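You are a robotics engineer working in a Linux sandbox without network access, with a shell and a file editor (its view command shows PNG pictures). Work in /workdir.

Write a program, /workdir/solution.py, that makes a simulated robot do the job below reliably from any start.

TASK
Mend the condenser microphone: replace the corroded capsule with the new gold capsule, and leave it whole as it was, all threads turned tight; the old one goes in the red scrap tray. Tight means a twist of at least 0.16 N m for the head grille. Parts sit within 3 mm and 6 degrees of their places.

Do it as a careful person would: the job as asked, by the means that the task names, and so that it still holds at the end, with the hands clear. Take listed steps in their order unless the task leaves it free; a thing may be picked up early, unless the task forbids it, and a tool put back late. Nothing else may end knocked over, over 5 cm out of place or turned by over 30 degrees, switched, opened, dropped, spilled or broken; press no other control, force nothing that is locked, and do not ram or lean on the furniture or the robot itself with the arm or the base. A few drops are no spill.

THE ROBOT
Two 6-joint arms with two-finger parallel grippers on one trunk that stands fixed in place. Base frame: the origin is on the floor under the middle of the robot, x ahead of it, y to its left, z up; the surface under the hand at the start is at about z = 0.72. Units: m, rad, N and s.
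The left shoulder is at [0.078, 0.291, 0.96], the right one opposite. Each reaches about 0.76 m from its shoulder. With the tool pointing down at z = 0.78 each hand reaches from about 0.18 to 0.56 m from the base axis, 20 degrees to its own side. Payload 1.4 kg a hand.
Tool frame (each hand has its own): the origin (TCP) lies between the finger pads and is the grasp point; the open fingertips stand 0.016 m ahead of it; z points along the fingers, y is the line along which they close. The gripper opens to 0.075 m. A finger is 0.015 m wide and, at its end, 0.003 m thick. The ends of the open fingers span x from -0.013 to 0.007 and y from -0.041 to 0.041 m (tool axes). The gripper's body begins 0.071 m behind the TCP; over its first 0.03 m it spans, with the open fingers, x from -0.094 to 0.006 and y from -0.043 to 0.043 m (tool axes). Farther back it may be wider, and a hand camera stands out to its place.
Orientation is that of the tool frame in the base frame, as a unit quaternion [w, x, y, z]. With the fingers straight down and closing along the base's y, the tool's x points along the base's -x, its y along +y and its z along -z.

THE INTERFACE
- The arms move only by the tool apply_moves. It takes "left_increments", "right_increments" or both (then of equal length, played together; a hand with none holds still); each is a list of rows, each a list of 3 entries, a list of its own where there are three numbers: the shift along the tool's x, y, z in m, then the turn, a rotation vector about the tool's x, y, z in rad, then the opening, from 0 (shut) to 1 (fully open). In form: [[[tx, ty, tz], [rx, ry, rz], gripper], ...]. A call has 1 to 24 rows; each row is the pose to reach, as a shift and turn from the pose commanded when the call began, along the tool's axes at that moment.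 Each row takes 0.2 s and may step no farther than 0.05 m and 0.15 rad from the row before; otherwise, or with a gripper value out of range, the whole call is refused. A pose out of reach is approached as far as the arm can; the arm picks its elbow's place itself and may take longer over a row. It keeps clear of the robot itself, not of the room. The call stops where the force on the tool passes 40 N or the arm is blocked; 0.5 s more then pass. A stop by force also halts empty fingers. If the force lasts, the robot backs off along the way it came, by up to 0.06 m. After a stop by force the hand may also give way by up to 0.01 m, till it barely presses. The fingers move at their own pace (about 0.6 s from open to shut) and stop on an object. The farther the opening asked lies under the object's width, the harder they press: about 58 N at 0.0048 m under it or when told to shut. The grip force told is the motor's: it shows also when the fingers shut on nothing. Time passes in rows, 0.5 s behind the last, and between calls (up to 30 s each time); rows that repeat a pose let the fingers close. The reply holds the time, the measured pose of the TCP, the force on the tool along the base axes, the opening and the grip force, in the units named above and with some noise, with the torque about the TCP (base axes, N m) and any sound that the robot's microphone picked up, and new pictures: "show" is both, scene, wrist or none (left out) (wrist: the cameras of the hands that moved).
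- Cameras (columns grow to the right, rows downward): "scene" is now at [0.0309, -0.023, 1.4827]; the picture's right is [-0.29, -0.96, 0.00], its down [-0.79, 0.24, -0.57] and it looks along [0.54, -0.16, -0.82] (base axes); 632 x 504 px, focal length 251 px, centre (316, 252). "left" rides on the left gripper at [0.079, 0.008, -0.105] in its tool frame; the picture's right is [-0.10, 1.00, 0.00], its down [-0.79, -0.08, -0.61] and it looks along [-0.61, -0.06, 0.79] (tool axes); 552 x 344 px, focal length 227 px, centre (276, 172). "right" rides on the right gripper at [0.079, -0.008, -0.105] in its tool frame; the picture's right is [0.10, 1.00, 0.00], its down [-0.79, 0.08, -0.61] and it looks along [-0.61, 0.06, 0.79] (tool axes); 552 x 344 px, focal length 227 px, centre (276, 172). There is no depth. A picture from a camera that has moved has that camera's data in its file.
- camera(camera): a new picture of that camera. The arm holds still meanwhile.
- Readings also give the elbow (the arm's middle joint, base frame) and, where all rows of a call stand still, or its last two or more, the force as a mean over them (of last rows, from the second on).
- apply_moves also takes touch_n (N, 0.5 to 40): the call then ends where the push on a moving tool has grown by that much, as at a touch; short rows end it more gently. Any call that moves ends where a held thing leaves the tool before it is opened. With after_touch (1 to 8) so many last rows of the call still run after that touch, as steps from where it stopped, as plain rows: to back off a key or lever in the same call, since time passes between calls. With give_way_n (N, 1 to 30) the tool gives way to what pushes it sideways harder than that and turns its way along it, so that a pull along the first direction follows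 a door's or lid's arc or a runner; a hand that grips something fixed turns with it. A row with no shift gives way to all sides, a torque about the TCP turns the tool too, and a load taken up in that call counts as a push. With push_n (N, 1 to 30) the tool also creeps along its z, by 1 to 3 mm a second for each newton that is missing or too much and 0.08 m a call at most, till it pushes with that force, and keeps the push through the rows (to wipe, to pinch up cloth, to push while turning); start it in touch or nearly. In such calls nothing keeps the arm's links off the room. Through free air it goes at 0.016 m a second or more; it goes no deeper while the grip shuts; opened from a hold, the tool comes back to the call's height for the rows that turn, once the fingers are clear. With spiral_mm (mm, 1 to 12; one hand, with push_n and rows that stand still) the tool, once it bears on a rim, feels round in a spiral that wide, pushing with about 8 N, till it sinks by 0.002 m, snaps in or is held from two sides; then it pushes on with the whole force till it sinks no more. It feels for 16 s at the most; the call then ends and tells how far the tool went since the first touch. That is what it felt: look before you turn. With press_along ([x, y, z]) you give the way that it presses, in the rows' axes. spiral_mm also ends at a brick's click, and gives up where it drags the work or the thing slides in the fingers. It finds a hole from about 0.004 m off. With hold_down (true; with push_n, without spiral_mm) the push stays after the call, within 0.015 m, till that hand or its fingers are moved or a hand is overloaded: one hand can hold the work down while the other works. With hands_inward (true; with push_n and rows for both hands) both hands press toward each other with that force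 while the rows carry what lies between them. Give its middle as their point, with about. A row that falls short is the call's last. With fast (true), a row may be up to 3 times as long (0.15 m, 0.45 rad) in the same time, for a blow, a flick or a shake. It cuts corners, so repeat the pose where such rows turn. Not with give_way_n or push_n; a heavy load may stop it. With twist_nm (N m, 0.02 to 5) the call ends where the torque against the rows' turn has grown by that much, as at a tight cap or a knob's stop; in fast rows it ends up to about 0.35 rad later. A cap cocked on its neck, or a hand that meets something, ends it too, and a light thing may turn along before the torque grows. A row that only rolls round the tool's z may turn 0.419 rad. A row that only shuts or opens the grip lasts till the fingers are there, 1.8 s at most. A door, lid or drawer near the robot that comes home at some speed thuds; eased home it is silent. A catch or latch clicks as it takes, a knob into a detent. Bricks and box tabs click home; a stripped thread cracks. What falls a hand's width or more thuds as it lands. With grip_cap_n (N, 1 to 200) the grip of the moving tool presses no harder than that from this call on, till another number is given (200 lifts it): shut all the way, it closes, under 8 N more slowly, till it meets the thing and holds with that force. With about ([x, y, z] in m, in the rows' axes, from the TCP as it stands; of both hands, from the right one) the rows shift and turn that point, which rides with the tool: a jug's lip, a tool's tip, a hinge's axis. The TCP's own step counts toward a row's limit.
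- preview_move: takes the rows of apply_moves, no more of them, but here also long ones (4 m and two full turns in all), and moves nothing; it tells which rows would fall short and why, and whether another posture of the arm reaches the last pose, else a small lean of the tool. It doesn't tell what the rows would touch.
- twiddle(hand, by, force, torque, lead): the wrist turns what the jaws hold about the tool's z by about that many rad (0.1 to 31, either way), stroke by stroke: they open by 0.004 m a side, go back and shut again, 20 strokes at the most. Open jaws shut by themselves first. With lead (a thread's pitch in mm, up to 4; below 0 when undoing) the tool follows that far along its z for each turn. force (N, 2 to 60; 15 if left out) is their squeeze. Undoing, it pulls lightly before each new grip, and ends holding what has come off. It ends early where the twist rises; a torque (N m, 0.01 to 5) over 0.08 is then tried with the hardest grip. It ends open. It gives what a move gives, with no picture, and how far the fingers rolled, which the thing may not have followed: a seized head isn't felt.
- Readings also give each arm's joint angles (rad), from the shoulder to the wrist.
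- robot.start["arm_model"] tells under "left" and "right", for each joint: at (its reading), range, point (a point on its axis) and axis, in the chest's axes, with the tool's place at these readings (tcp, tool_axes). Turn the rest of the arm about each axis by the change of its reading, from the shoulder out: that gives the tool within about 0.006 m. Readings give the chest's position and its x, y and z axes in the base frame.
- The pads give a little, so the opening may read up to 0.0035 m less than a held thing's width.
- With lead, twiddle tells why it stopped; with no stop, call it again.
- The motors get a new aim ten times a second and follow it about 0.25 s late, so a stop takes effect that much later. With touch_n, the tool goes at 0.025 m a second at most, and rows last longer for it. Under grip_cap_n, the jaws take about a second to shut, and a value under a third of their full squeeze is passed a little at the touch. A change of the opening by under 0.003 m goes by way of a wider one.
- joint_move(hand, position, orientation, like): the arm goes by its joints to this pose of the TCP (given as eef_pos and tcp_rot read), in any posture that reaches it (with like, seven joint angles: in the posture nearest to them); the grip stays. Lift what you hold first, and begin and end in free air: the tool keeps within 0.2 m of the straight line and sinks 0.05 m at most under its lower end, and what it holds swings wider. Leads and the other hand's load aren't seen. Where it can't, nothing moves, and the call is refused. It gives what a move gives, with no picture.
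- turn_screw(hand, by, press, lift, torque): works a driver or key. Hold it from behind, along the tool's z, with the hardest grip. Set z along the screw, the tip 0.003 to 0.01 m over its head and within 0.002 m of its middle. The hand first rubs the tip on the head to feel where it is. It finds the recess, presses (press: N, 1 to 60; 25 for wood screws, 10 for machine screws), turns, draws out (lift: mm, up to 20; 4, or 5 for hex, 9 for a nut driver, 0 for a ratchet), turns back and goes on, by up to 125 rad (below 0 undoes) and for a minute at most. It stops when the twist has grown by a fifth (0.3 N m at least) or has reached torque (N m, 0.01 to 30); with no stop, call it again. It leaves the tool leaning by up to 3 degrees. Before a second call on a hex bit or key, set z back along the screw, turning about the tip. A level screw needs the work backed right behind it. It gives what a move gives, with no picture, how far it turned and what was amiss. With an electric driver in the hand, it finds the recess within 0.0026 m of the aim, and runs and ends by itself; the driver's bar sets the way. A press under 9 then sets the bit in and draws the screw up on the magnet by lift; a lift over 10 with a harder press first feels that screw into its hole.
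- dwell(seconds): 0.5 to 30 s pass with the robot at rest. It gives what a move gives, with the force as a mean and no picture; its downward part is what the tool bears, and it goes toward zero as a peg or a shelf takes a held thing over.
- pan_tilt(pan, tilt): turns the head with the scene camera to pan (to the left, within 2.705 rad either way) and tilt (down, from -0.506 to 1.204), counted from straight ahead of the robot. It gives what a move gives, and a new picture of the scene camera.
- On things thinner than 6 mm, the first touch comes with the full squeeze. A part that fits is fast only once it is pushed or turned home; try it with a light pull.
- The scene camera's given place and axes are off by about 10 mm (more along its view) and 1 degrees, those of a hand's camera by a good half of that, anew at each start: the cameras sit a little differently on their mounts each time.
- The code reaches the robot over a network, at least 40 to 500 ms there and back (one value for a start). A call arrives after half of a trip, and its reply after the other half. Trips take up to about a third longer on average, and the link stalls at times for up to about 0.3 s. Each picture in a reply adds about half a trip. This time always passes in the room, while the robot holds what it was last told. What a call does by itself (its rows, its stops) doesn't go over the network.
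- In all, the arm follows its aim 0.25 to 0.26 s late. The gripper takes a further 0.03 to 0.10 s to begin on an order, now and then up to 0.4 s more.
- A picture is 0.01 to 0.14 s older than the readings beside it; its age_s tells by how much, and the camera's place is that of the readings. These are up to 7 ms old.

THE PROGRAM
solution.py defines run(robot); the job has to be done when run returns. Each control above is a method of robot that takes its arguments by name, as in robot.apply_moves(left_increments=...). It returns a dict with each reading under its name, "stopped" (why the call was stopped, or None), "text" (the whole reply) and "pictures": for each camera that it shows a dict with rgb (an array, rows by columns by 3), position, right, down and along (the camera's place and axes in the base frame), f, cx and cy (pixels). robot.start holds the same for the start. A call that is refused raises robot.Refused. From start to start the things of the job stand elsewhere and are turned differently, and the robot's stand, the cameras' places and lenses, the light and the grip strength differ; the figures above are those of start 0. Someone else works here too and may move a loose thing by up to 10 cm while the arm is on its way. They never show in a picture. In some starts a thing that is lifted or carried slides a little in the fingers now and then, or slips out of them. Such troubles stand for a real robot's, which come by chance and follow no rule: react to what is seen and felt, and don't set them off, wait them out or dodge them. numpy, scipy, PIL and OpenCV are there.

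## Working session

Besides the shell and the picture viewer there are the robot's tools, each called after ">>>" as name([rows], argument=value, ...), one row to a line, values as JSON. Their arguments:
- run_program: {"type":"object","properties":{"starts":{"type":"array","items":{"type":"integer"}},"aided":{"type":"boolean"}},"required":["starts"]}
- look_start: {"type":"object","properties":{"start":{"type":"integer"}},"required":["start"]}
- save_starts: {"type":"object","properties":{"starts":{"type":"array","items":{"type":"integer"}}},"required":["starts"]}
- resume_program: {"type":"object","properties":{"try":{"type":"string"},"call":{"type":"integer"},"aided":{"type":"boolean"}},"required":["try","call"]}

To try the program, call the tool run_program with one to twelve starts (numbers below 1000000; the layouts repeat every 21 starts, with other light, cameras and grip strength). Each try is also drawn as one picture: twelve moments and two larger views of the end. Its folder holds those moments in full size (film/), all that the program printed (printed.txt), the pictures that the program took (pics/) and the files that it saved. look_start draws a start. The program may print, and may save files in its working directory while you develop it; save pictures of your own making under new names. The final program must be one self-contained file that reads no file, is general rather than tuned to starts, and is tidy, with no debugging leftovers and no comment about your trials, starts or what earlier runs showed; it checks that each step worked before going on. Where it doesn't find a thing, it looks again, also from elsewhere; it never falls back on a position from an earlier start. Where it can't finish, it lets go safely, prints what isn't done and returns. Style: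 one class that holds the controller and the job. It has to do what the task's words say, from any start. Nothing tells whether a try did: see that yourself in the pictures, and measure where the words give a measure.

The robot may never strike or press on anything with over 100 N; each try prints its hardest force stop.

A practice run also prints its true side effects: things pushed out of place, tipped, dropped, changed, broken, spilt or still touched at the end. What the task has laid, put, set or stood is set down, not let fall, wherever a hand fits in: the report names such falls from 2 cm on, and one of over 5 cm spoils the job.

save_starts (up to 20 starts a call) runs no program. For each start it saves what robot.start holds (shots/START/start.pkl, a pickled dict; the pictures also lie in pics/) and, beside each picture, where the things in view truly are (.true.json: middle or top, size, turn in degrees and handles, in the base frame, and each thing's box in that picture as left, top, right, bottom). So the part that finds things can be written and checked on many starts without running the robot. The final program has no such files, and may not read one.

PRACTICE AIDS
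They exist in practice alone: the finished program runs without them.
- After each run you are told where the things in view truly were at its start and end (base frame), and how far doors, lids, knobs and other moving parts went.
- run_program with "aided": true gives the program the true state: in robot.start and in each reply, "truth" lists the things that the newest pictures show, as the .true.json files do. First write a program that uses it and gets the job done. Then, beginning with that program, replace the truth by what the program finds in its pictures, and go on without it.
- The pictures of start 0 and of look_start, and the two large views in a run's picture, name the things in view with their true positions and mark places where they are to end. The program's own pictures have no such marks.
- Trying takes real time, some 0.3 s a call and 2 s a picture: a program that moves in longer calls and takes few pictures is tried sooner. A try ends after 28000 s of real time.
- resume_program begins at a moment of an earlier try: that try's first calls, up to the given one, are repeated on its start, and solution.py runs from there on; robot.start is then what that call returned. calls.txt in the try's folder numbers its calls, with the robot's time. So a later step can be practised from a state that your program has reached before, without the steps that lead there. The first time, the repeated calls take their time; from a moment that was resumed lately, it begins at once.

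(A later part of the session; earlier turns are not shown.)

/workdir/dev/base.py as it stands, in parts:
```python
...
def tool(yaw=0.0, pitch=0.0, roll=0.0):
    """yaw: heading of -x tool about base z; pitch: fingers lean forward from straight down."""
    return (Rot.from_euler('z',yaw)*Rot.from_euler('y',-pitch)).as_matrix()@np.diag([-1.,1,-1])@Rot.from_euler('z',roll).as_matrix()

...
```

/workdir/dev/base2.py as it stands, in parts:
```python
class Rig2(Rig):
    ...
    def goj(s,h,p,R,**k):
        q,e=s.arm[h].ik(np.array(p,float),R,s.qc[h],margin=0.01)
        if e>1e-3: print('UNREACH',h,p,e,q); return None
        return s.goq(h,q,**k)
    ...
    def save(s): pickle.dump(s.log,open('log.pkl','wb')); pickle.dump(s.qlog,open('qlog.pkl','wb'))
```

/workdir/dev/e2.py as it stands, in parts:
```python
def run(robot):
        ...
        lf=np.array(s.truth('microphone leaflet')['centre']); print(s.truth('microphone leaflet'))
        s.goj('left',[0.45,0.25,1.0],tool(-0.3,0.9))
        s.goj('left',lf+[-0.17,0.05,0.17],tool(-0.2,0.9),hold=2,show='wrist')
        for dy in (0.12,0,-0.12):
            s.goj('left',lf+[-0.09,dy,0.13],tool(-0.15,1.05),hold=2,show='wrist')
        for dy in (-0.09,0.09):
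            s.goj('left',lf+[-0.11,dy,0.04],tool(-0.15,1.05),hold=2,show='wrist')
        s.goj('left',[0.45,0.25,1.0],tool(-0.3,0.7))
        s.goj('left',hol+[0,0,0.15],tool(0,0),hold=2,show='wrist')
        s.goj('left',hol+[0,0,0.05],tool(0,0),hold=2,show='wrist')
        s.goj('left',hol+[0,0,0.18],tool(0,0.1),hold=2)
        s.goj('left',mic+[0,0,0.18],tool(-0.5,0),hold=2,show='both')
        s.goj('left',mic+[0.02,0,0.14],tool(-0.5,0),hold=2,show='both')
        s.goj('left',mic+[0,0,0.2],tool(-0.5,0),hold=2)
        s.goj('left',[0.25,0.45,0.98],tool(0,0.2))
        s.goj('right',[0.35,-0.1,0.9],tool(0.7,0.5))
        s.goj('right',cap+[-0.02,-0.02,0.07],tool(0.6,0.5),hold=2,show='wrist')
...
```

>>> run_program(starts=[0], aided=true)

```text
start 0: the program crashed; ended at 7 s after 3 calls; force stops 0; side effects: none; picture: runs/004_start0/film.png
truly, at the start (base frame, m): microphone body middle [0.328, 0.123, 0.777], turned -42.0 degrees; gold capsule middle [0.444, 0.087, 0.744], turned -42.0 degrees; head grille middle [0.328, 0.123, 0.852], turned -42.0 degrees; red scrap tray top [0.437, -0.241, 0.724], turned -109.0 degrees; capsule holder middle [0.439, 0.299, 0.729], turned -61.0 degrees; red scrap tray middle [0.437, -0.241, 0.732], turned -109.0 degrees; yellow jack plug middle [0.558, 0.34, 0.727], turned -180.0 degrees; yellow jack plug middle [0.592, 0.34, 0.727], turned 180.0 degrees
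truly, at the end (base frame, m): microphone body middle [0.328, 0.123, 0.777], turned -42.0 degrees; gold capsule middle [0.444, 0.087, 0.744], turned -42.0 degrees; head grille middle [0.328, 0.123, 0.852], turned -42.0 degrees; red scrap tray top [0.437, -0.241, 0.724], turned -109.0 degrees; red scrap tray middle [0.437, -0.241, 0.732], turned -109.0 degrees; capsule holder middle [0.439, 0.299, 0.729], turned -61.0 degrees; yellow jack plug middle [0.558, 0.34, 0.727], turned -180.0 degrees; yellow session lead middle [0.575, 0.475, 0.723]; yellow jack plug middle [0.592, 0.34, 0.727], turned 180.0 degrees
[1] t=2.5 dq=[ 11  20 -17  35  30  39] right p=[ 0.2451 -0.3504  0.9811] err=[-4.9 -0.4  1.1] rot=[-0.73  2.63 -1.92] F=[2.7, 0.0, 2.2] T=[-0.02, 0.11, -0.05] w=0.075 g=0.0 stop=None
[2] t=5.2 dq=[ 10  22 -12  22  26  48] left p=[0.2471 0.4485 0.9788] err=[-2.9 -1.5 -1.2] rot=[-0.35  2.28  2.38] F=[2.3, 1.9, 1.8] T=[-0.02, 0.07, 0.06] w=0.075 g=0.0 stop=None
Traceback (most recent call last):
  File "solution.py", line 144, in run
    lf=np.array(s.truth('microphone leaflet')['centre']); print(s.truth('microphone leaflet'))
                ~~~~~~~~~~~~~~~~~~~~~~~~~~~~~^^^^^^^^^^
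TypeError: 'NoneType' object is not subscriptable
```

```bash
cd /workdir; python3 -c "
import pickle,numpy as np
from PIL import Image
L=pickle.load(open('runs/004_start0/log.pkl','rb'))
p=L[-1][2]['pictures']['scene']
Image.fromarray(p['rgb']).resize((1264,1008),Image.LANCZOS).save('tmp/a.png')
"
```

```text
(no output)
```

View /workdir/tmp/a.png

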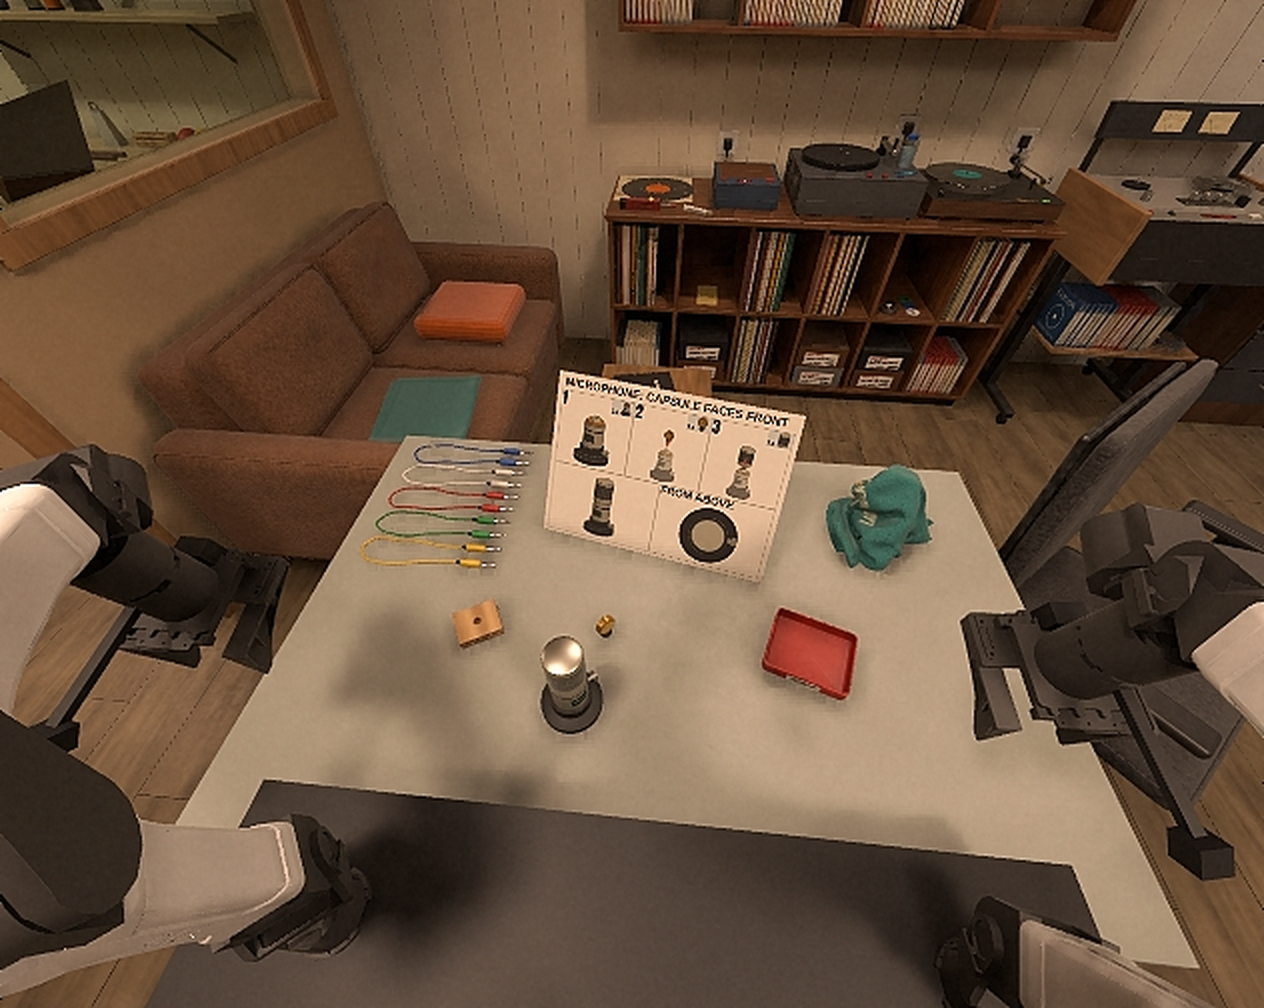

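```bash
cd /workdir; python3 -c "
import pickle,numpy as np
L=pickle.load(open('runs/004_start0/log.pkl','rb'))
p=L[-1][2]['pictures']['scene']
for u,v,z in ((545,528,.72),(761,580,.72),(560,371,.985),(806,416,.985)):
    d=p['along']+p['right']*(u/2-p['cx'])/p['f']+p['down']*(v/2-p['cy'])/p['f']; print(p['position']+d*(z-p['position'][2])/d[2])
"
sed -i "s/lf=np.array(s.truth('microphone leaflet').*/lf=np.array([0.66,0.0,0.853])/" dev/e2.py
```

```text
[0.63886528 0.24022926 0.72      ]
[ 0.5594442 -0.1738706  0.72     ]
[0.7829971  0.20971902 0.985     ]
[ 0.699334   -0.20374163  0.985     ]
```

```bash
cd /workdir; python3 - <<'EOF'
s=open('dev/e2.py').read()
a=s.index("        lf=np"); b=s.index("        s.goj('left',hol+[0,0,0.15]")
s=s[:a]+'''        lf=np.array([0.67,0.018,0.853]); n=np.array([-0.98,0.19,0]); t=np.array([0.19,0.98,0])
        s.goj('left',[0.45,0.25,1.0],tool(-0.3,0.9))
        s.goj('left',lf+0.12*n+[0,0,0.13],tool(-0.2,0.5),hold=2,show='wrist')
        for dy in (0.12,0,-0.11):
            s.goj('left',lf+0.02*n+dy*t+[0,0,0.13],tool(-0.3,0.95),hold=2,show='wrist')
        s.goj('left',lf+0.09*n+[0,0,0.1],tool(-0.3,0.95))
        for dy in (-0.09,0.09):
            s.goj('left',lf+0.085*n+dy*t+[0,0,0.02],tool(-0.3,0.9),hold=2,show='wrist')
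        s.goj('left',[0.45,0.25,1.0],tool(-0.3,0.7))
'''+s[b:]
open('dev/e2.py','w').write(s)
EOF
cat dev/kin.py dev/base.py dev/base2.py dev/e2.py > solution.py
```

```text
(no output)
```

>>> run_program(starts=[0], aided=true)

```text
start 0: the program ran to its end; ended at 58 s after 25 calls; force stops 0; side effects: none; picture: runs/005_start0/film.png
truly, at the start (base frame, m): microphone body middle [0.328, 0.123, 0.777], turned -42.0 degrees; gold capsule middle [0.444, 0.087, 0.744], turned -42.0 degrees; head grille middle [0.328, 0.123, 0.852], turned -42.0 degrees; red scrap tray top [0.437, -0.241, 0.724], turned -109.0 degrees; capsule holder middle [0.439, 0.299, 0.729], turned -61.0 degrees; red scrap tray middle [0.437, -0.241, 0.732], turned -109.0 degrees; yellow jack plug middle [0.558, 0.34, 0.727], turned -180.0 degrees; yellow jack plug middle [0.592, 0.34, 0.727], turned 180.0 degrees
truly, at the end (base frame, m): microphone body middle [0.328, 0.123, 0.777], turned -42.0 degrees; gold capsule middle [0.444, 0.087, 0.744], turned -42.0 degrees; head grille middle [0.328, 0.123, 0.852], turned -42.0 degrees; red scrap tray top [0.437, -0.241, 0.724], turned -109.0 degrees; capsule holder middle [0.439, 0.299, 0.729], turned -61.0 degrees; red scrap tray middle [0.437, -0.241, 0.732], turned -109.0 degrees; microphone leaflet middle [0.704, 0.009, 0.853], turned -102.0 degrees; yellow jack plug middle [0.558, 0.34, 0.727], turned -180.0 degrees; yellow jack plug middle [0.592, 0.34, 0.727], turned 180.0 degrees; yellow session lead middle [0.575, 0.475, 0.723]; green jack plug middle [0.625, 0.34, 0.727], turned -180.0 degrees
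7875] err=[ 0.7 -3.4  8.5] rot=[-0.8  -0.69 -1.03] F=[-0.1, 0.0, 1.1] T=[-0.05, 0.07, -0.07] w=0.075 g=0.0 stop=None
[13] t=30.3 dq=[  4  30  17 -29 -14  -5] left p=[0.4392 0.2949 0.8941] err=[  0.2  -4.1 -14.9] rot=[-0.77  1.03 -0.73] F=[0.7, -0.4, -1.6] T=[-0.02, -0.08, -0.05] w=0.075 g=0.1 stop=None
[14] t=32.9 dq=[ -3  21   4 -27 -16 -15] left p=[0.3317 0.1197 0.949 ] err=[ 3.7 -3.3 -8. ] rot=[-0.72  0.42 -0.68] F=[4.5, -1.8, 0.1] T=[-0.06, -0.02, -0.02] w=0.075 g=0.1 stop=None
[15] t=34.9 dq=[  8 -21  -8  18 -16  14] left p=[0.3442 0.1186 0.9268] err=[-3.8 -4.4  9.8] rot=[-1.11 -0.19  0.41] F=[0.4, -1.1, 2.2] T=[-0.02, 0.09, 0.06] w=0.075 g=0.1 stop=None
[16] t=36.9 dq=[  0  26  16 -20 -16  -9] left p=[0.328  0.1206 0.965 ] err=[  0.   -2.4 -12. ] rot=[-0.08  1.56 -0.54] F=[0.0, -0.1, -1.7] T=[-0.12, -0.01, -0.03] w=0.075 g=0.0 stop=None
[17] t=40.0 dq=[  5  29 -33  36  20  28] left p=[0.248  0.4502 0.9823] err=[-2.   0.2  2.3] rot=[-0.39  2.17  1.57] F=[3.2, 2.0, 1.4] T=[0.0, 0.07, 0.04] w=0.075 g=0.0 stop=None
[18] t=42.6 dq=[ -5 -20 -12  42  10 -16] right p=[ 0.3481 -0.1058  0.9069] err=[-1.9 -5.8  6.9] rot=[-1.07  0.01  0.33] F=[0.7, -0.1, 1.7] T=[-0.08, 0.01, -0.01] w=0.075 g=0.1 stop=None
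[19] t=45.3 dq=[ -3 -31  35  19 -20 -17] right p=[0.4154 0.0596 0.8176] err=[-8.6 -7.4  3.6] rot=[-0.61  1.37  1.15] F=[-3.1, -3.3, 0.3] T=[-0.02, 0.09, 0.06] w=0.075 g=0.1 stop=None
[20] t=47.1 dq=[ -2 -22  14  25 -19 -14] right p=[0.4382 0.0835 0.7799] err=[-5.8 -3.5  5.9] rot=[-0.4   1.18  1.09] F=[-5.1, -3.6, 1.6] T=[-0.04, 0.08, 0.04] w=0.075 g=0.0 stop=None
[21] t=49.3 dq=[ -9  22  -9   4 -20  18] right p=[0.413  0.0553 0.7354] err=[-1.  -1.7 -8.6] rot=[ 0.39  1.67 -0.35] F=[2.8, 2.1, -1.5] T=[0.05, 0.13, 0.02] w=0.075 g=0.0 stop=None
[22] t=51.3 dq=[  8 -22  14 -28  10  12] right p=[0.4643 0.1078 0.7955] err=[ 0.3  5.8 11.5] rot=[ 1.64 -1.38 -0.43] F=[-2.8, -2.7, 0.9] T=[0.05, -0.08, -0.09] w=0.075 g=0.1 stop=None
[23] t=53.7 dq=[  6  16 -13  41  24  18] right p=[ 0.3412 -0.0163  0.8363] err=[-2.8 -3.3 -7.7] rot=[-1.77  1.63 -1.27] F=[0.9, 3.0, -1.1] T=[-0.08, 0.04, -0.07] w=0.075 g=0.1 stop=None
[24] t=56.1 dq=[ -7  -8 -15  41  22  12] right p=[0.3034 0.03   0.8573] err=[ 5.4 -3.   0.3] rot=[-0.92  0.81 -1.85] F=[1.1, 0.0, 0.8] T=[-0.09, 0.1, -0.08] w=0.075 g=0.1 stop=None
[25] t=57.9 dq=[ -4 -21  27  21 -10  -6] right p=[0.3008 0.0547 0.814 ] err=[-7.2 -8.3 -3. ] rot=[-1.11  0.97  0.44] F=[-0.5, -1.8, 1.7] T=[-0.06, 0.05, 0.06] w=0.075 g=0.1 stop=None
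```

```bash
cd /workdir; cat > dev/mont.py <<'EOF'
import sys,glob
from PIL import Image,ImageDraw
# usage: mont.py rundir out scale cols names...
d,out,sc,cols=sys.argv[1],sys.argv[2],float(sys.argv[3]),int(sys.argv[4])
fs=[]
for n in sys.argv[5:]: fs+=sorted(glob.glob(f'{d}/pics/{n}.png'))
ims=[]
for f in fs:
    im=Image.open(f).convert('RGB')
    if 'scene' not in f: im=im.rotate(180)
    im=im.resize((int(im.width*sc),int(im.height*sc)),Image.LANCZOS); ImageDraw.Draw(im).text((3,3),f.split('/')[-1],fill=(0,255,0)); ims.append(im)
w=max(i.width for i in ims);h=max(i.height for i in ims)
W=Image.new('RGB',(w*cols,h*((len(ims)+cols-1)//cols)))
for i,im in enumerate(ims): W.paste(im,(w*(i%cols),h*(i//cols)))
W.save(out)
EOF
ls runs/005_start0/pics/*.png | xargs -n1 basename | tr '\n' ' '; head -14 runs/005_start0/printed.txt | cut -c1-200;  python3 dev/mont.py runs/005_start0 tmp/a.png 1.6 2 '00[4-9]_left' '01[0-6]_left'
```

```text
000_left.png 000_right.png 000_scene.png 004_scene.png 006_left.png 008_left.png 010_left.png 012_left.png 014_left.png 016_left.png 018_left.png 018_scene.png 019_left.png 019_scene.png 024_right.png 026_right.png 027_right.png 028_right.png 030_right.png 031_right.png 032_right.png [1] t=2.5 dq=[ 11  20 -17  35  30  39] right p=[ 0.2451 -0.3504  0.9811] err=[-4.9 -0.4  1.1] rot=[-0.73  2.63 -1.92] F=[2.7, 0.0, 2.2] T=[-0.02, 0.11, -0.05] w=0.075 g=0.0 stop=None
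[2] t=5.2 dq=[ 10  22 -12  22  26  48] left p=[0.2471 0.4485 0.9788] err=[-2.9 -1.5 -1.2] rot=[-0.35  2.28  2.38] F=[2.3, 1.9, 1.8] T=[-0.02, 0.07, 0.06] w=0.075 g=0.0 stop=None
[4] t=9.6 dq=[  1  15 -17  42  14 -18] left p=[0.4464 0.2532 0.9944] err=[-3.6  3.2 -5.6] rot=[ 1.48  2.1  -0.01] F=[2.6, -0.4, 1.7] T=[0.1, 0.08, 0.01] w=0.075 g=0.0 stop=None
UNREACH left [0.5524 0.0408 0.983 ] 0.013943571402776581 [0.5070679  0.94326593 0.49071956 1.22487075 1.7162166  0.27127273]
[5] t=12.7 dq=[-10 -14   2 -11 -20 -11] left p=[0.6746 0.1421 0.9928] err=[1.4 2.7 9.8] rot=[-0.39 -1.18 -0.78] F=[-6.0, 2.0, -2.5] T=[-0.02, -0.06, -0.07] w=0.075 g=0.0 stop=None
[6] t=14.9 dq=[  2 -31  26 -28 -17 -12] left p=[0.6497 0.0181 0.9967] err=[-0.7 -3.7 13.7] rot=[-0.85 -1.53 -1.25] F=[-7.7, 3.9, -2.3] T=[-0.01, -0.1, -0.05] w=0.075 g=0.2 stop=None
UNREACH left [ 0.6295 -0.086   0.983 ] 0.029667321354554566 [0.65057032 1.288893   0.04491    0.8838421  1.85356263 0.20887045]
[7] t=16.5 dq=[ -6  35  -5  48 -21 -15] left p=[0.575  0.039  0.9278] err=[ -6.8   3.9 -25.2] rot=[ 2.16  3.98 -1.19] F=[5.2, -2.3, 1.5] T=[0.1, 0.12, -0.04] w=0.075 g=0.0 stop=None
[8] t=18.6 dq=[ -2 -25  30  19 -18 -12] left p=[ 0.562  -0.0492  0.8731] err=[-7.6  4.8  0.1] rot=[ 0.84  1.37 -1.03] F=[-5.3, 4.1, -0.1] T=[0.05, 0.07, -0.05] w=0.075 g=0.1 stop=None
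[9] t=21.0 dq=[ -1  39 -22  30  16  14] left p=[0.602  0.126  0.8549] err=[ -1.8   3.6 -18.1] rot=[0.81 2.67 1.29] F=[5.9, -2.5, -0.9] T=[0.02, 0.12, 0.06] w=0.075 g=0.1 stop=None
[10] t=23.4 dq=[  3  17 -28 -40  19  13] left p=[0.4654 0.2501 1.0087] err=[15.4  0.1  8.7] rot=[ 0.04 -2.77  1.2 ] F=[2.1, -1.0, 1.9] T=[-0.01, -0.11, 0.07] w=0.075 g=0.0 stop=None
[11] t=26.1 dq=[  5 -21  25 -27 -16 -13] left p=[0.4395 0.2954 0.8803] err=[ 0.5 -3.6  1.3] rot=[-0.92 -1.26 -1.03] F=[-5.4, -0.6, 0.0] T=[-0.02, -0.07, -0.07] w=0.075 g=0.1 stop=None
[12] t=28.1 dq=[  3 -24   3   9 -14 -13] left p=[0.4397 0.2956 0.7875] err=[ 0.7 -3.4  8.5] rot=[-0.8  -0.69 -1.03] F=[-0.1, 0.0, 1.1] T=[-0.05, 0.07, -0.07] w=0.075 g=0.0 stop=None
[13] t=30.3 dq=[  4  30  17 -29 -14  -5] left p=[0.4392 0.2949 0.8941] err=[  0.2  -4.1 -14.9] rot=[-0.77  1.03 -0.73] F=[0.7, -0.4, -1.6] T=[-0.02, -0.08, -0.05] w=0.075 g=0.1 stop=None
```

View /workdir/tmp/a.png

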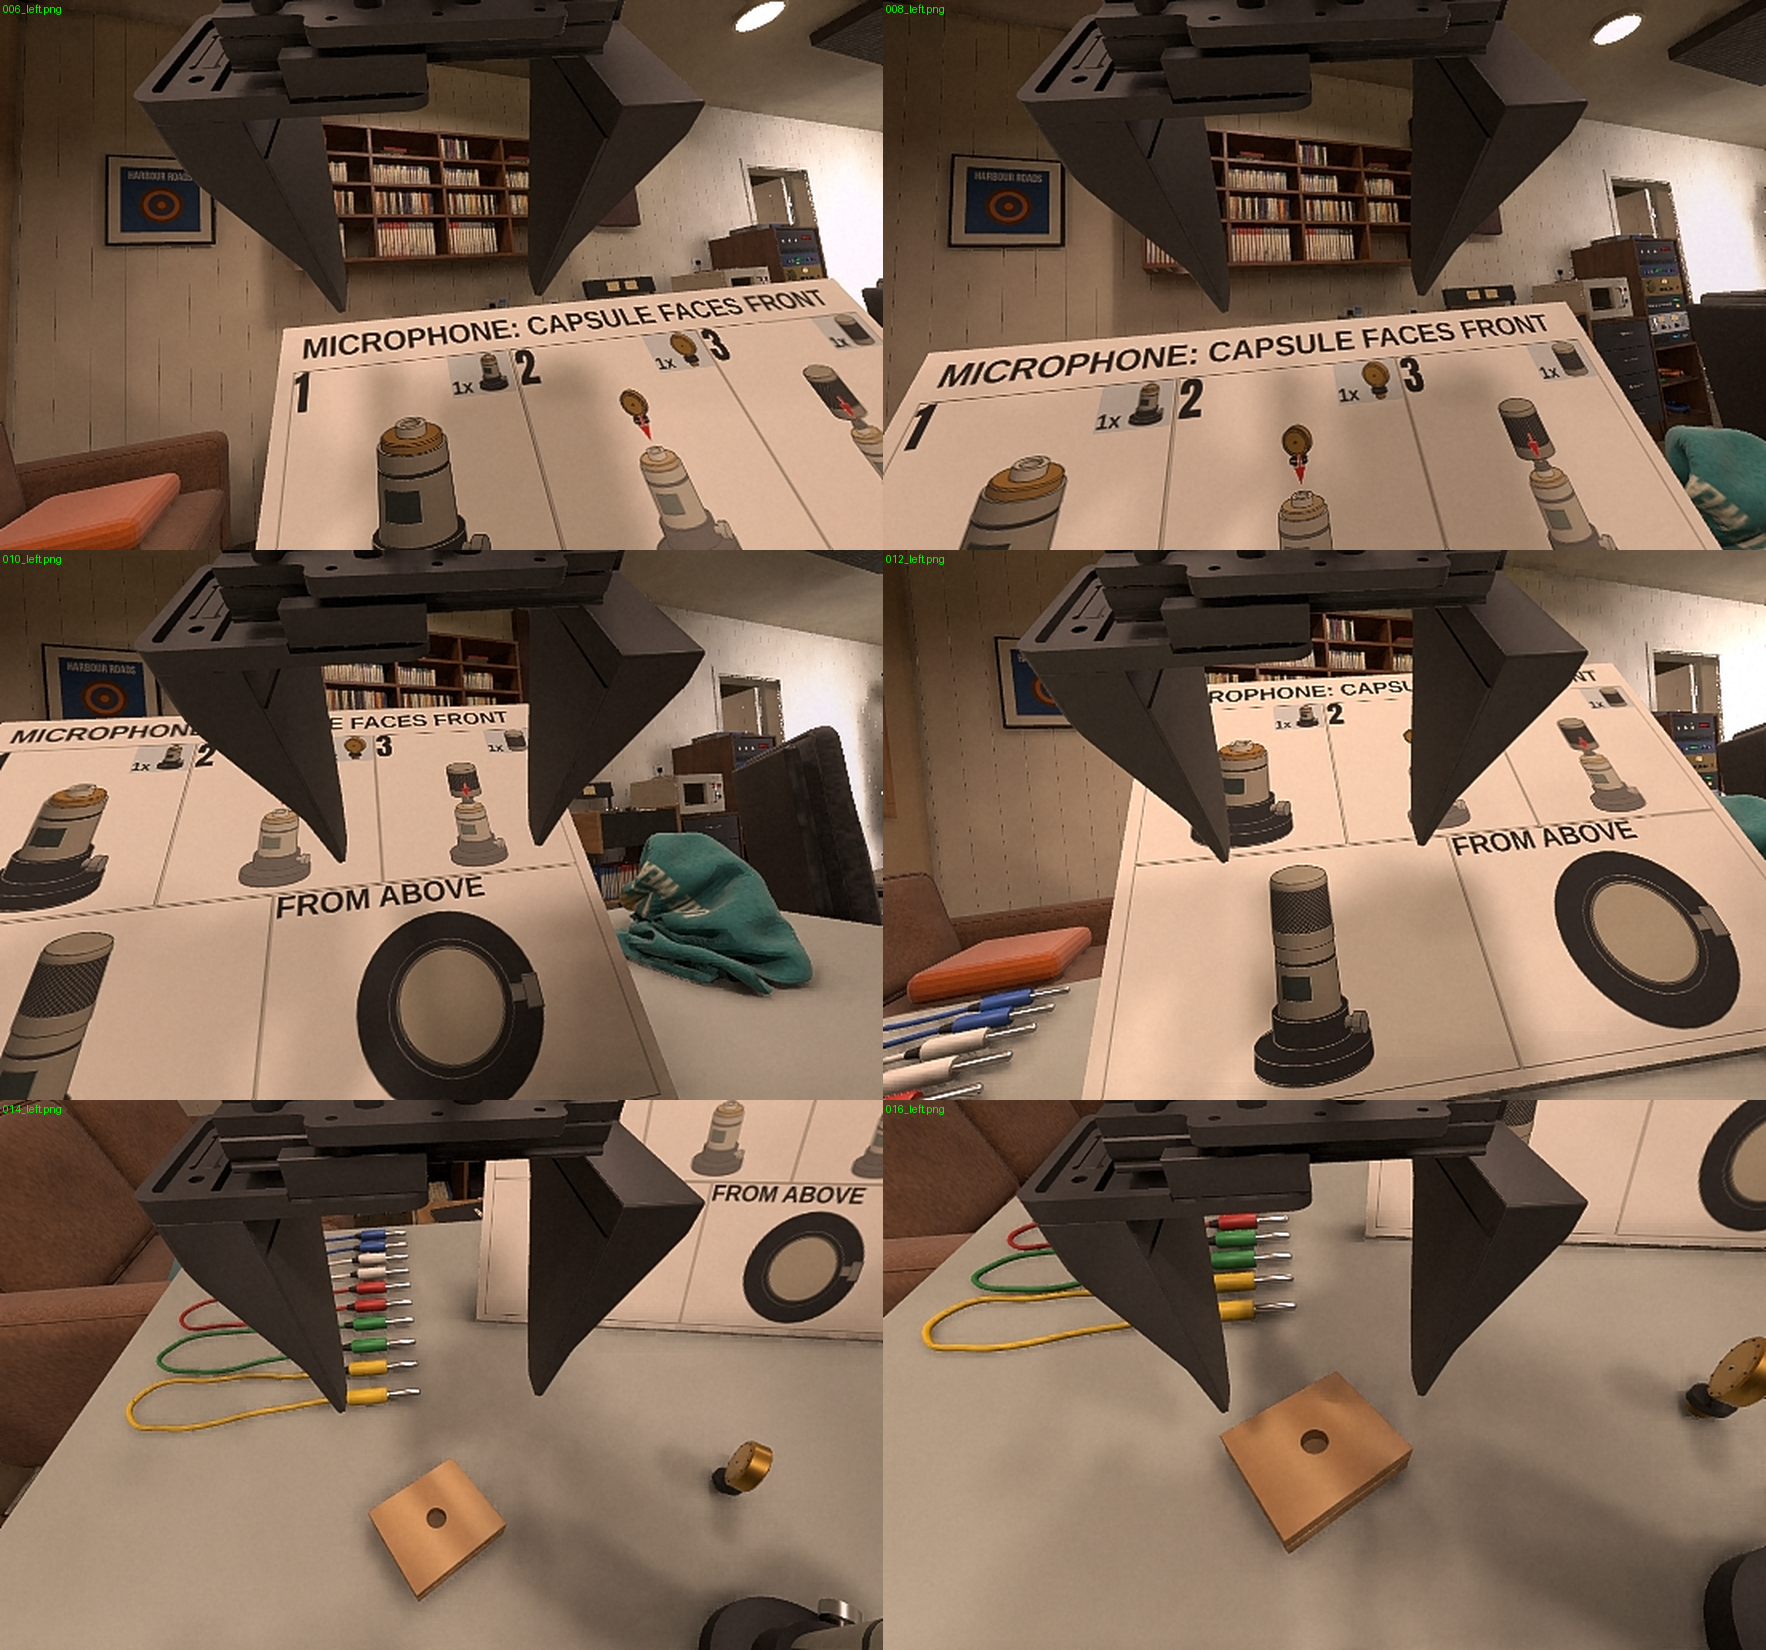

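```bash
cd /workdir; python3 dev/mont.py runs/005_start0 tmp/a.png 1.6 2 '01[8-9]_left' '02[4-8]_right' '03[12]_right'; python3 -c "
from PIL import Image
def crop(n,box,sc):
    im=Image.open(f'runs/005_start0/pics/{n}.png').rotate(180).crop(box); return im.resize((im.width*sc,im.height*sc),Image.BICUBIC)
W=Image.new('RGB',(1800,900))
W.paste(crop('006_left',(215,215,470,344),4),(0,0))
W.paste(crop('008_left',(220,215,340,344),6),(1050,0))
W.paste(crop('016_left',(480,135,552,215),4),(0,560))
W.save('tmp/b.png')"
```

```text
(no output)
```

View /workdir/tmp/a.png

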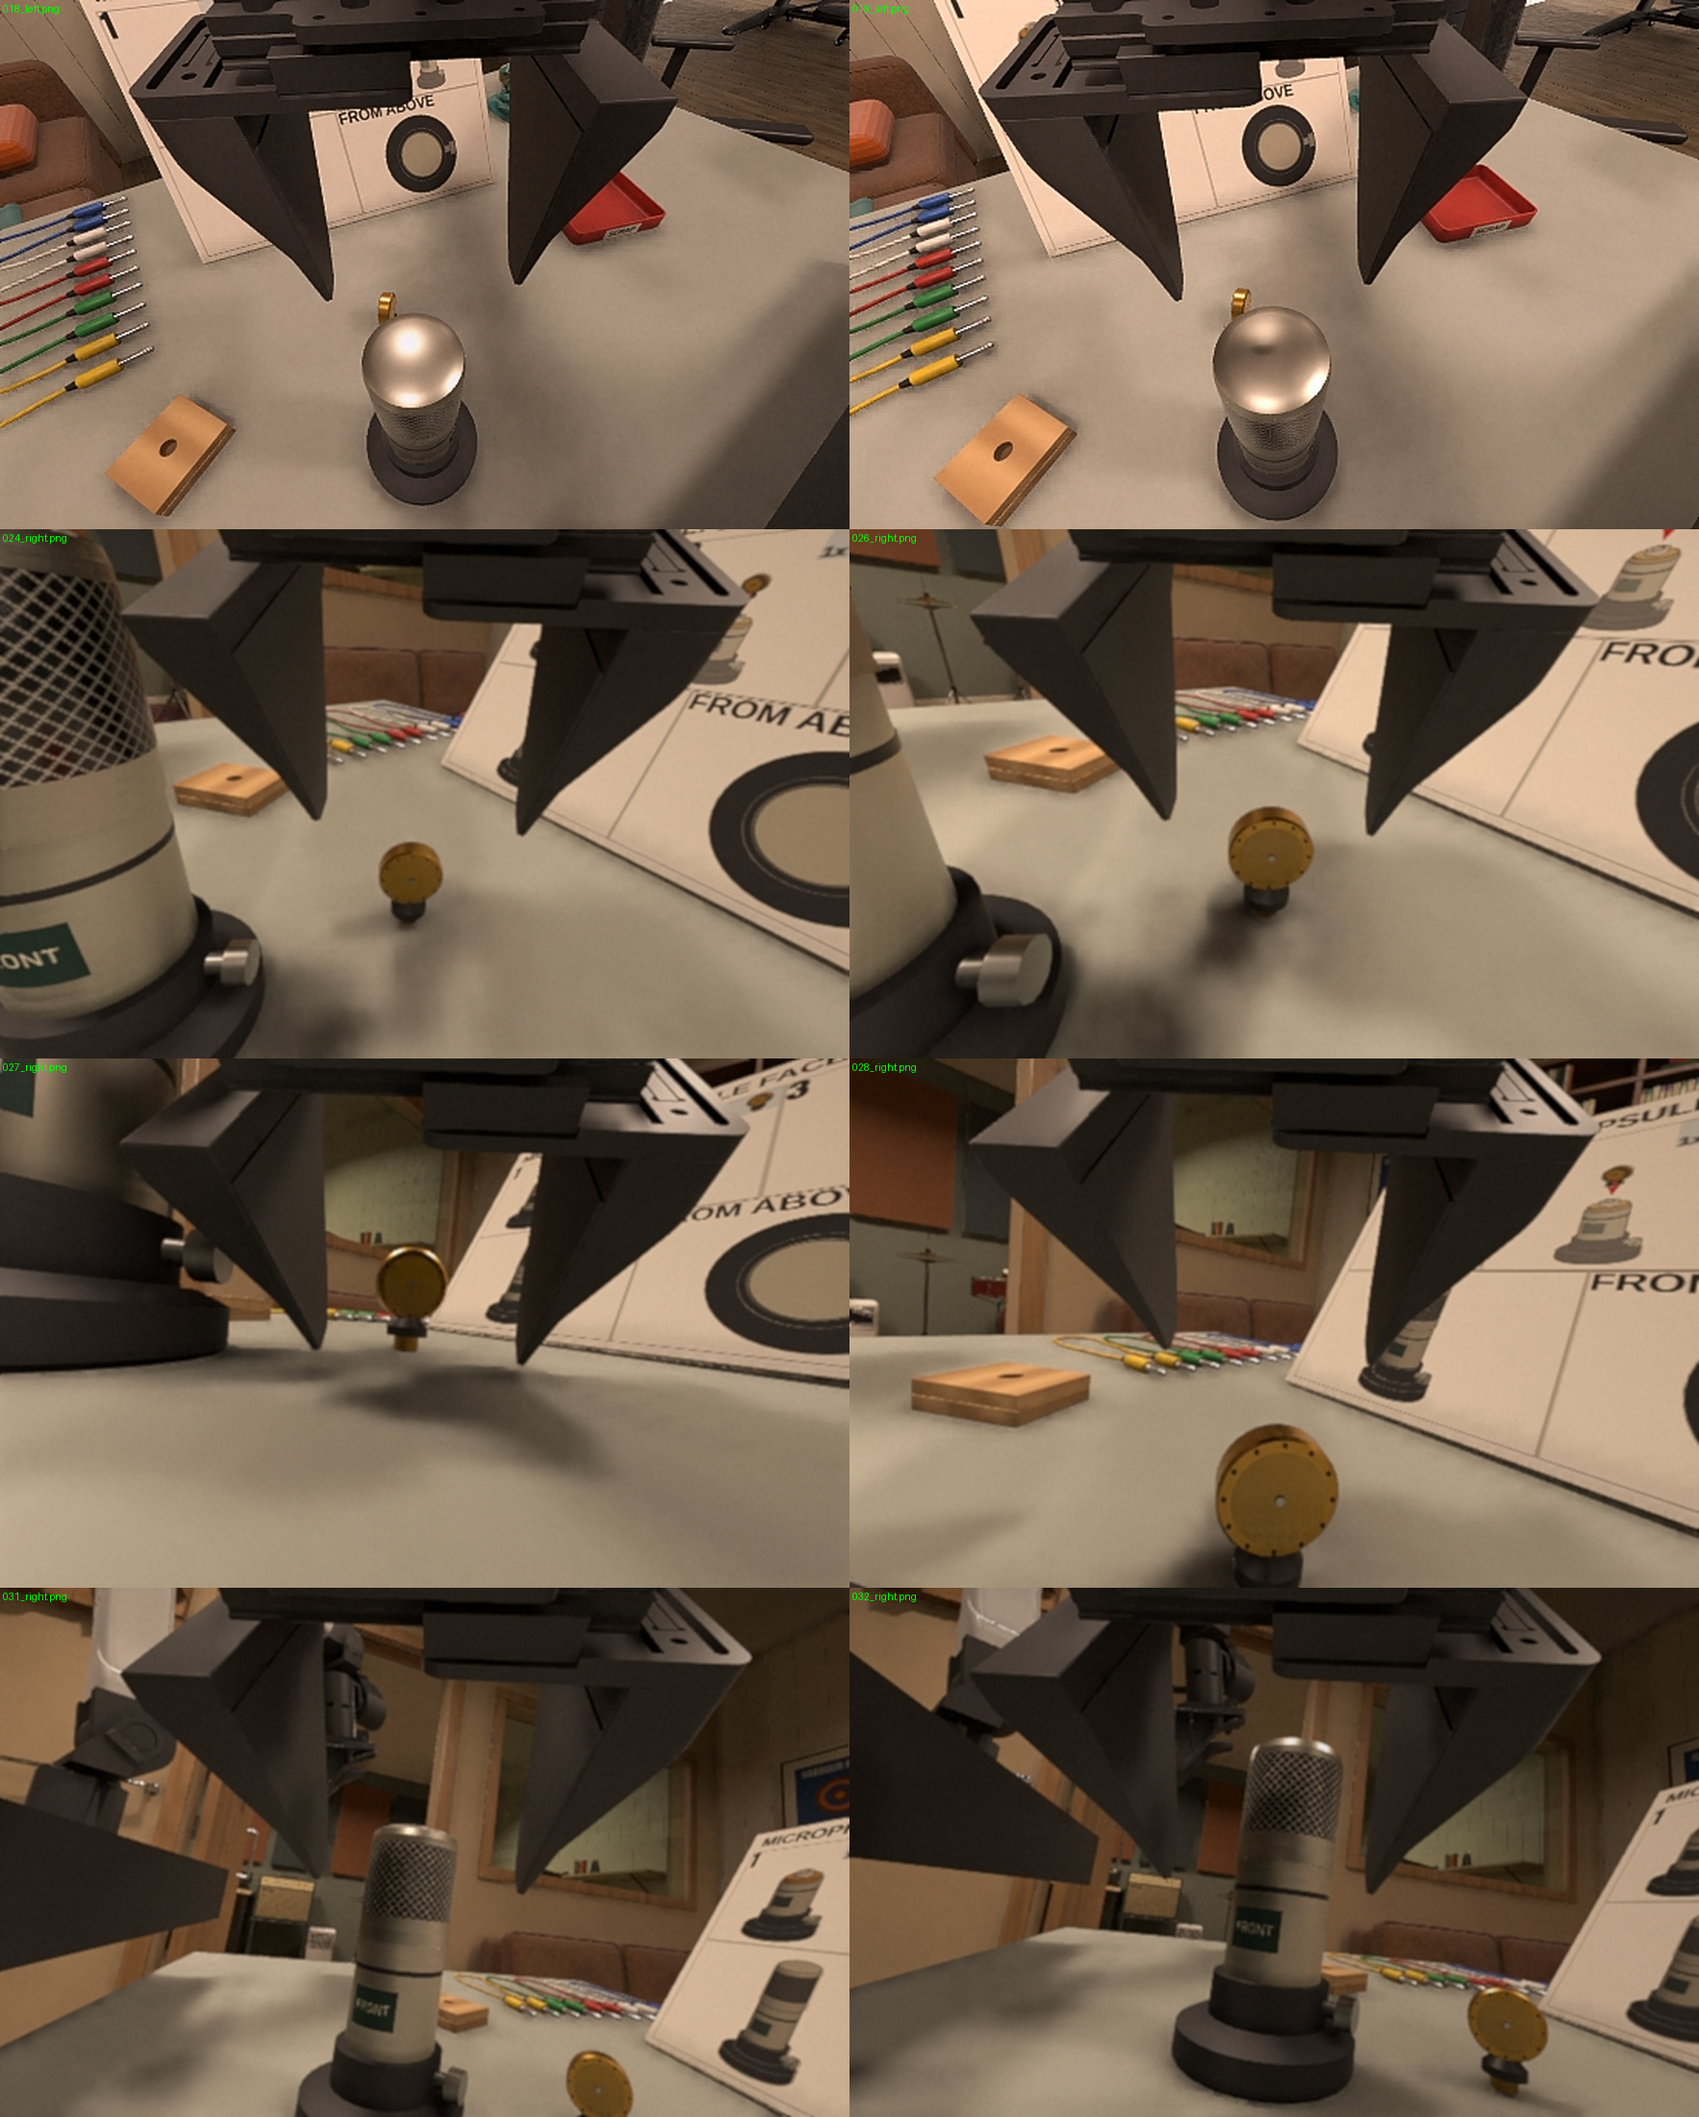

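View /workdir/tmp/b.png

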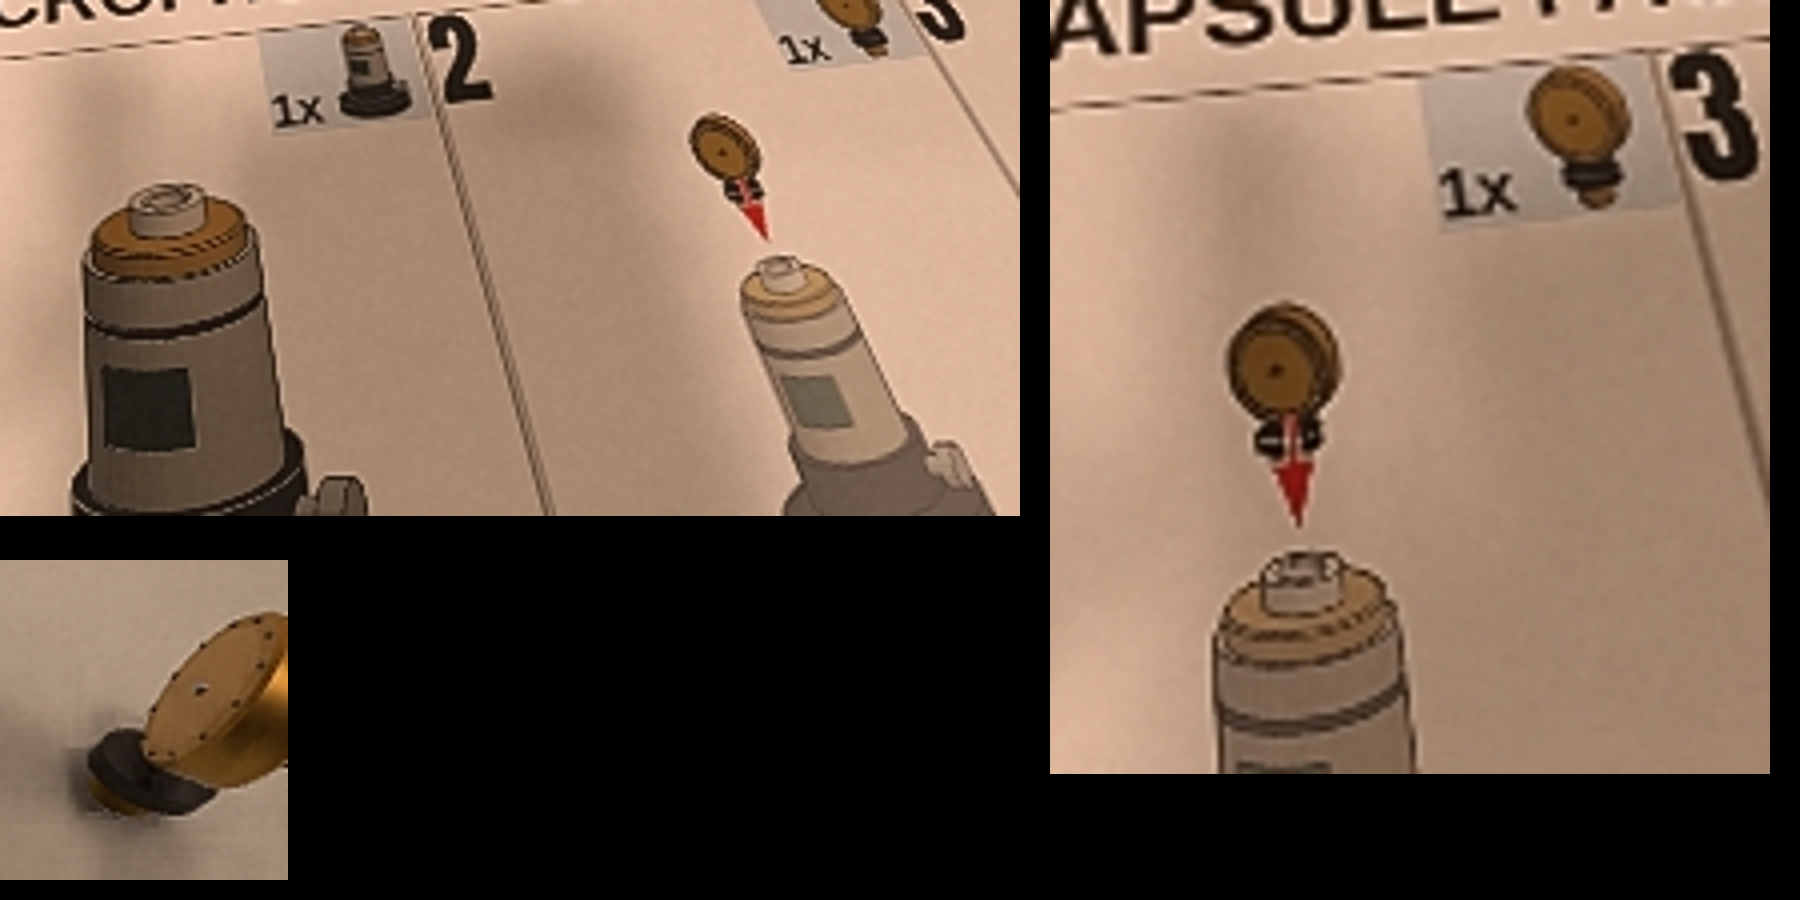

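```bash
cd /workdir; cat > dev/viz.py <<'EOF'
import numpy as np, cv2, pickle
from scipy.spatial.transform import Rotation as Rot
def camR(p): return np.array([p['right'],p['down'],p['along']]).T
def proj(p,X,pos=None,R=None):
    pos=p['position'] if pos is None else pos; R=camR(p) if R is None else R
    c=(np.asarray(X)-pos)@R
    return np.stack([p['cx']+p['f']*c[...,0]/c[...,2],p['cy']+p['f']*c[...,1]/c[...,2]],-1)
def ring(c,r,n=60,ax=(0,0,1)):
    ax=np.array(ax,float); u=np.cross(ax,[0.3,0.1,0.9]); u/=np.linalg.norm(u); v=np.cross(ax,u)
    t=np.linspace(0,2*np.pi,n); return np.array(c)+r*(np.outer(np.cos(t),u)+np.outer(np.sin(t),v))
def canvas(p,sc): return cv2.resize(np.ascontiguousarray(p['rgb'][...,::-1]),None,fx=sc,fy=sc,interpolation=cv2.INTER_CUBIC)
def line(im,uv,sc,col=(0,255,0)): cv2.polylines(im,[np.round((uv*sc-0.5)*16).astype(np.int32)],False,col,1,cv2.LINE_AA,4)
def dots(im,uv,sc,col=(0,255,0),r=1):
    for u in uv:
        if np.all(np.abs(u)<5000): cv2.circle(im,tuple(np.round((u*sc-0.5)*16).astype(int)),int(r*16),col,-1,cv2.LINE_AA,4)
def sheet(ims,cols,out):
    h=max(i.shape[0] for i in ims);w=max(i.shape[1] for i in ims)
    W=np.zeros((h*((len(ims)+cols-1)//cols),w*cols,3),np.uint8)
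    for i,im in enumerate(ims): W[h*(i//cols):h*(i//cols)+im.shape[0],w*(i%cols):w*(i%cols)+im.shape[1]]=im
    cv2.imwrite(out,W)
def pics(run,cam=None):
    L=pickle.load(open(f'{run}/log.pkl','rb'))
    return [(i,c,p,r) for i,(n,k,r) in enumerate(L) for c,p in (r.get('pictures') or {}).items() if cam is None or c in cam]
EOF
cat > tmp/o.py <<'EOF'
import sys; sys.path.insert(0,'dev')
from viz import *
ims=[]
for i,c,p,r in pics('runs/005_start0',('left','right')):
    if i not in (11,14,15,19,20,22,24,25): continue
    im=canvas(p,1.5)
    for rr,z in ((.046,.72),(.046,.735),(.027,.818),(.027,.885)): line(im,proj(p,ring([.328,.123,z],rr)),1.5)
    n=[np.cos(np.radians(48)),np.sin(np.radians(48)),0]
    for d in (-.006,.006): line(im,proj(p,ring(np.array([.444,.087,.752])+d*np.array(n),.017,ax=n)),1.5)
    line(im,proj(p,ring([.439,.299,.739],.006)),1.5)
    ims.append(im[::-1,::-1])
sheet(ims,2,'tmp/a.png')
EOF
python3 tmp/o.py
```

```text
(no output)
```

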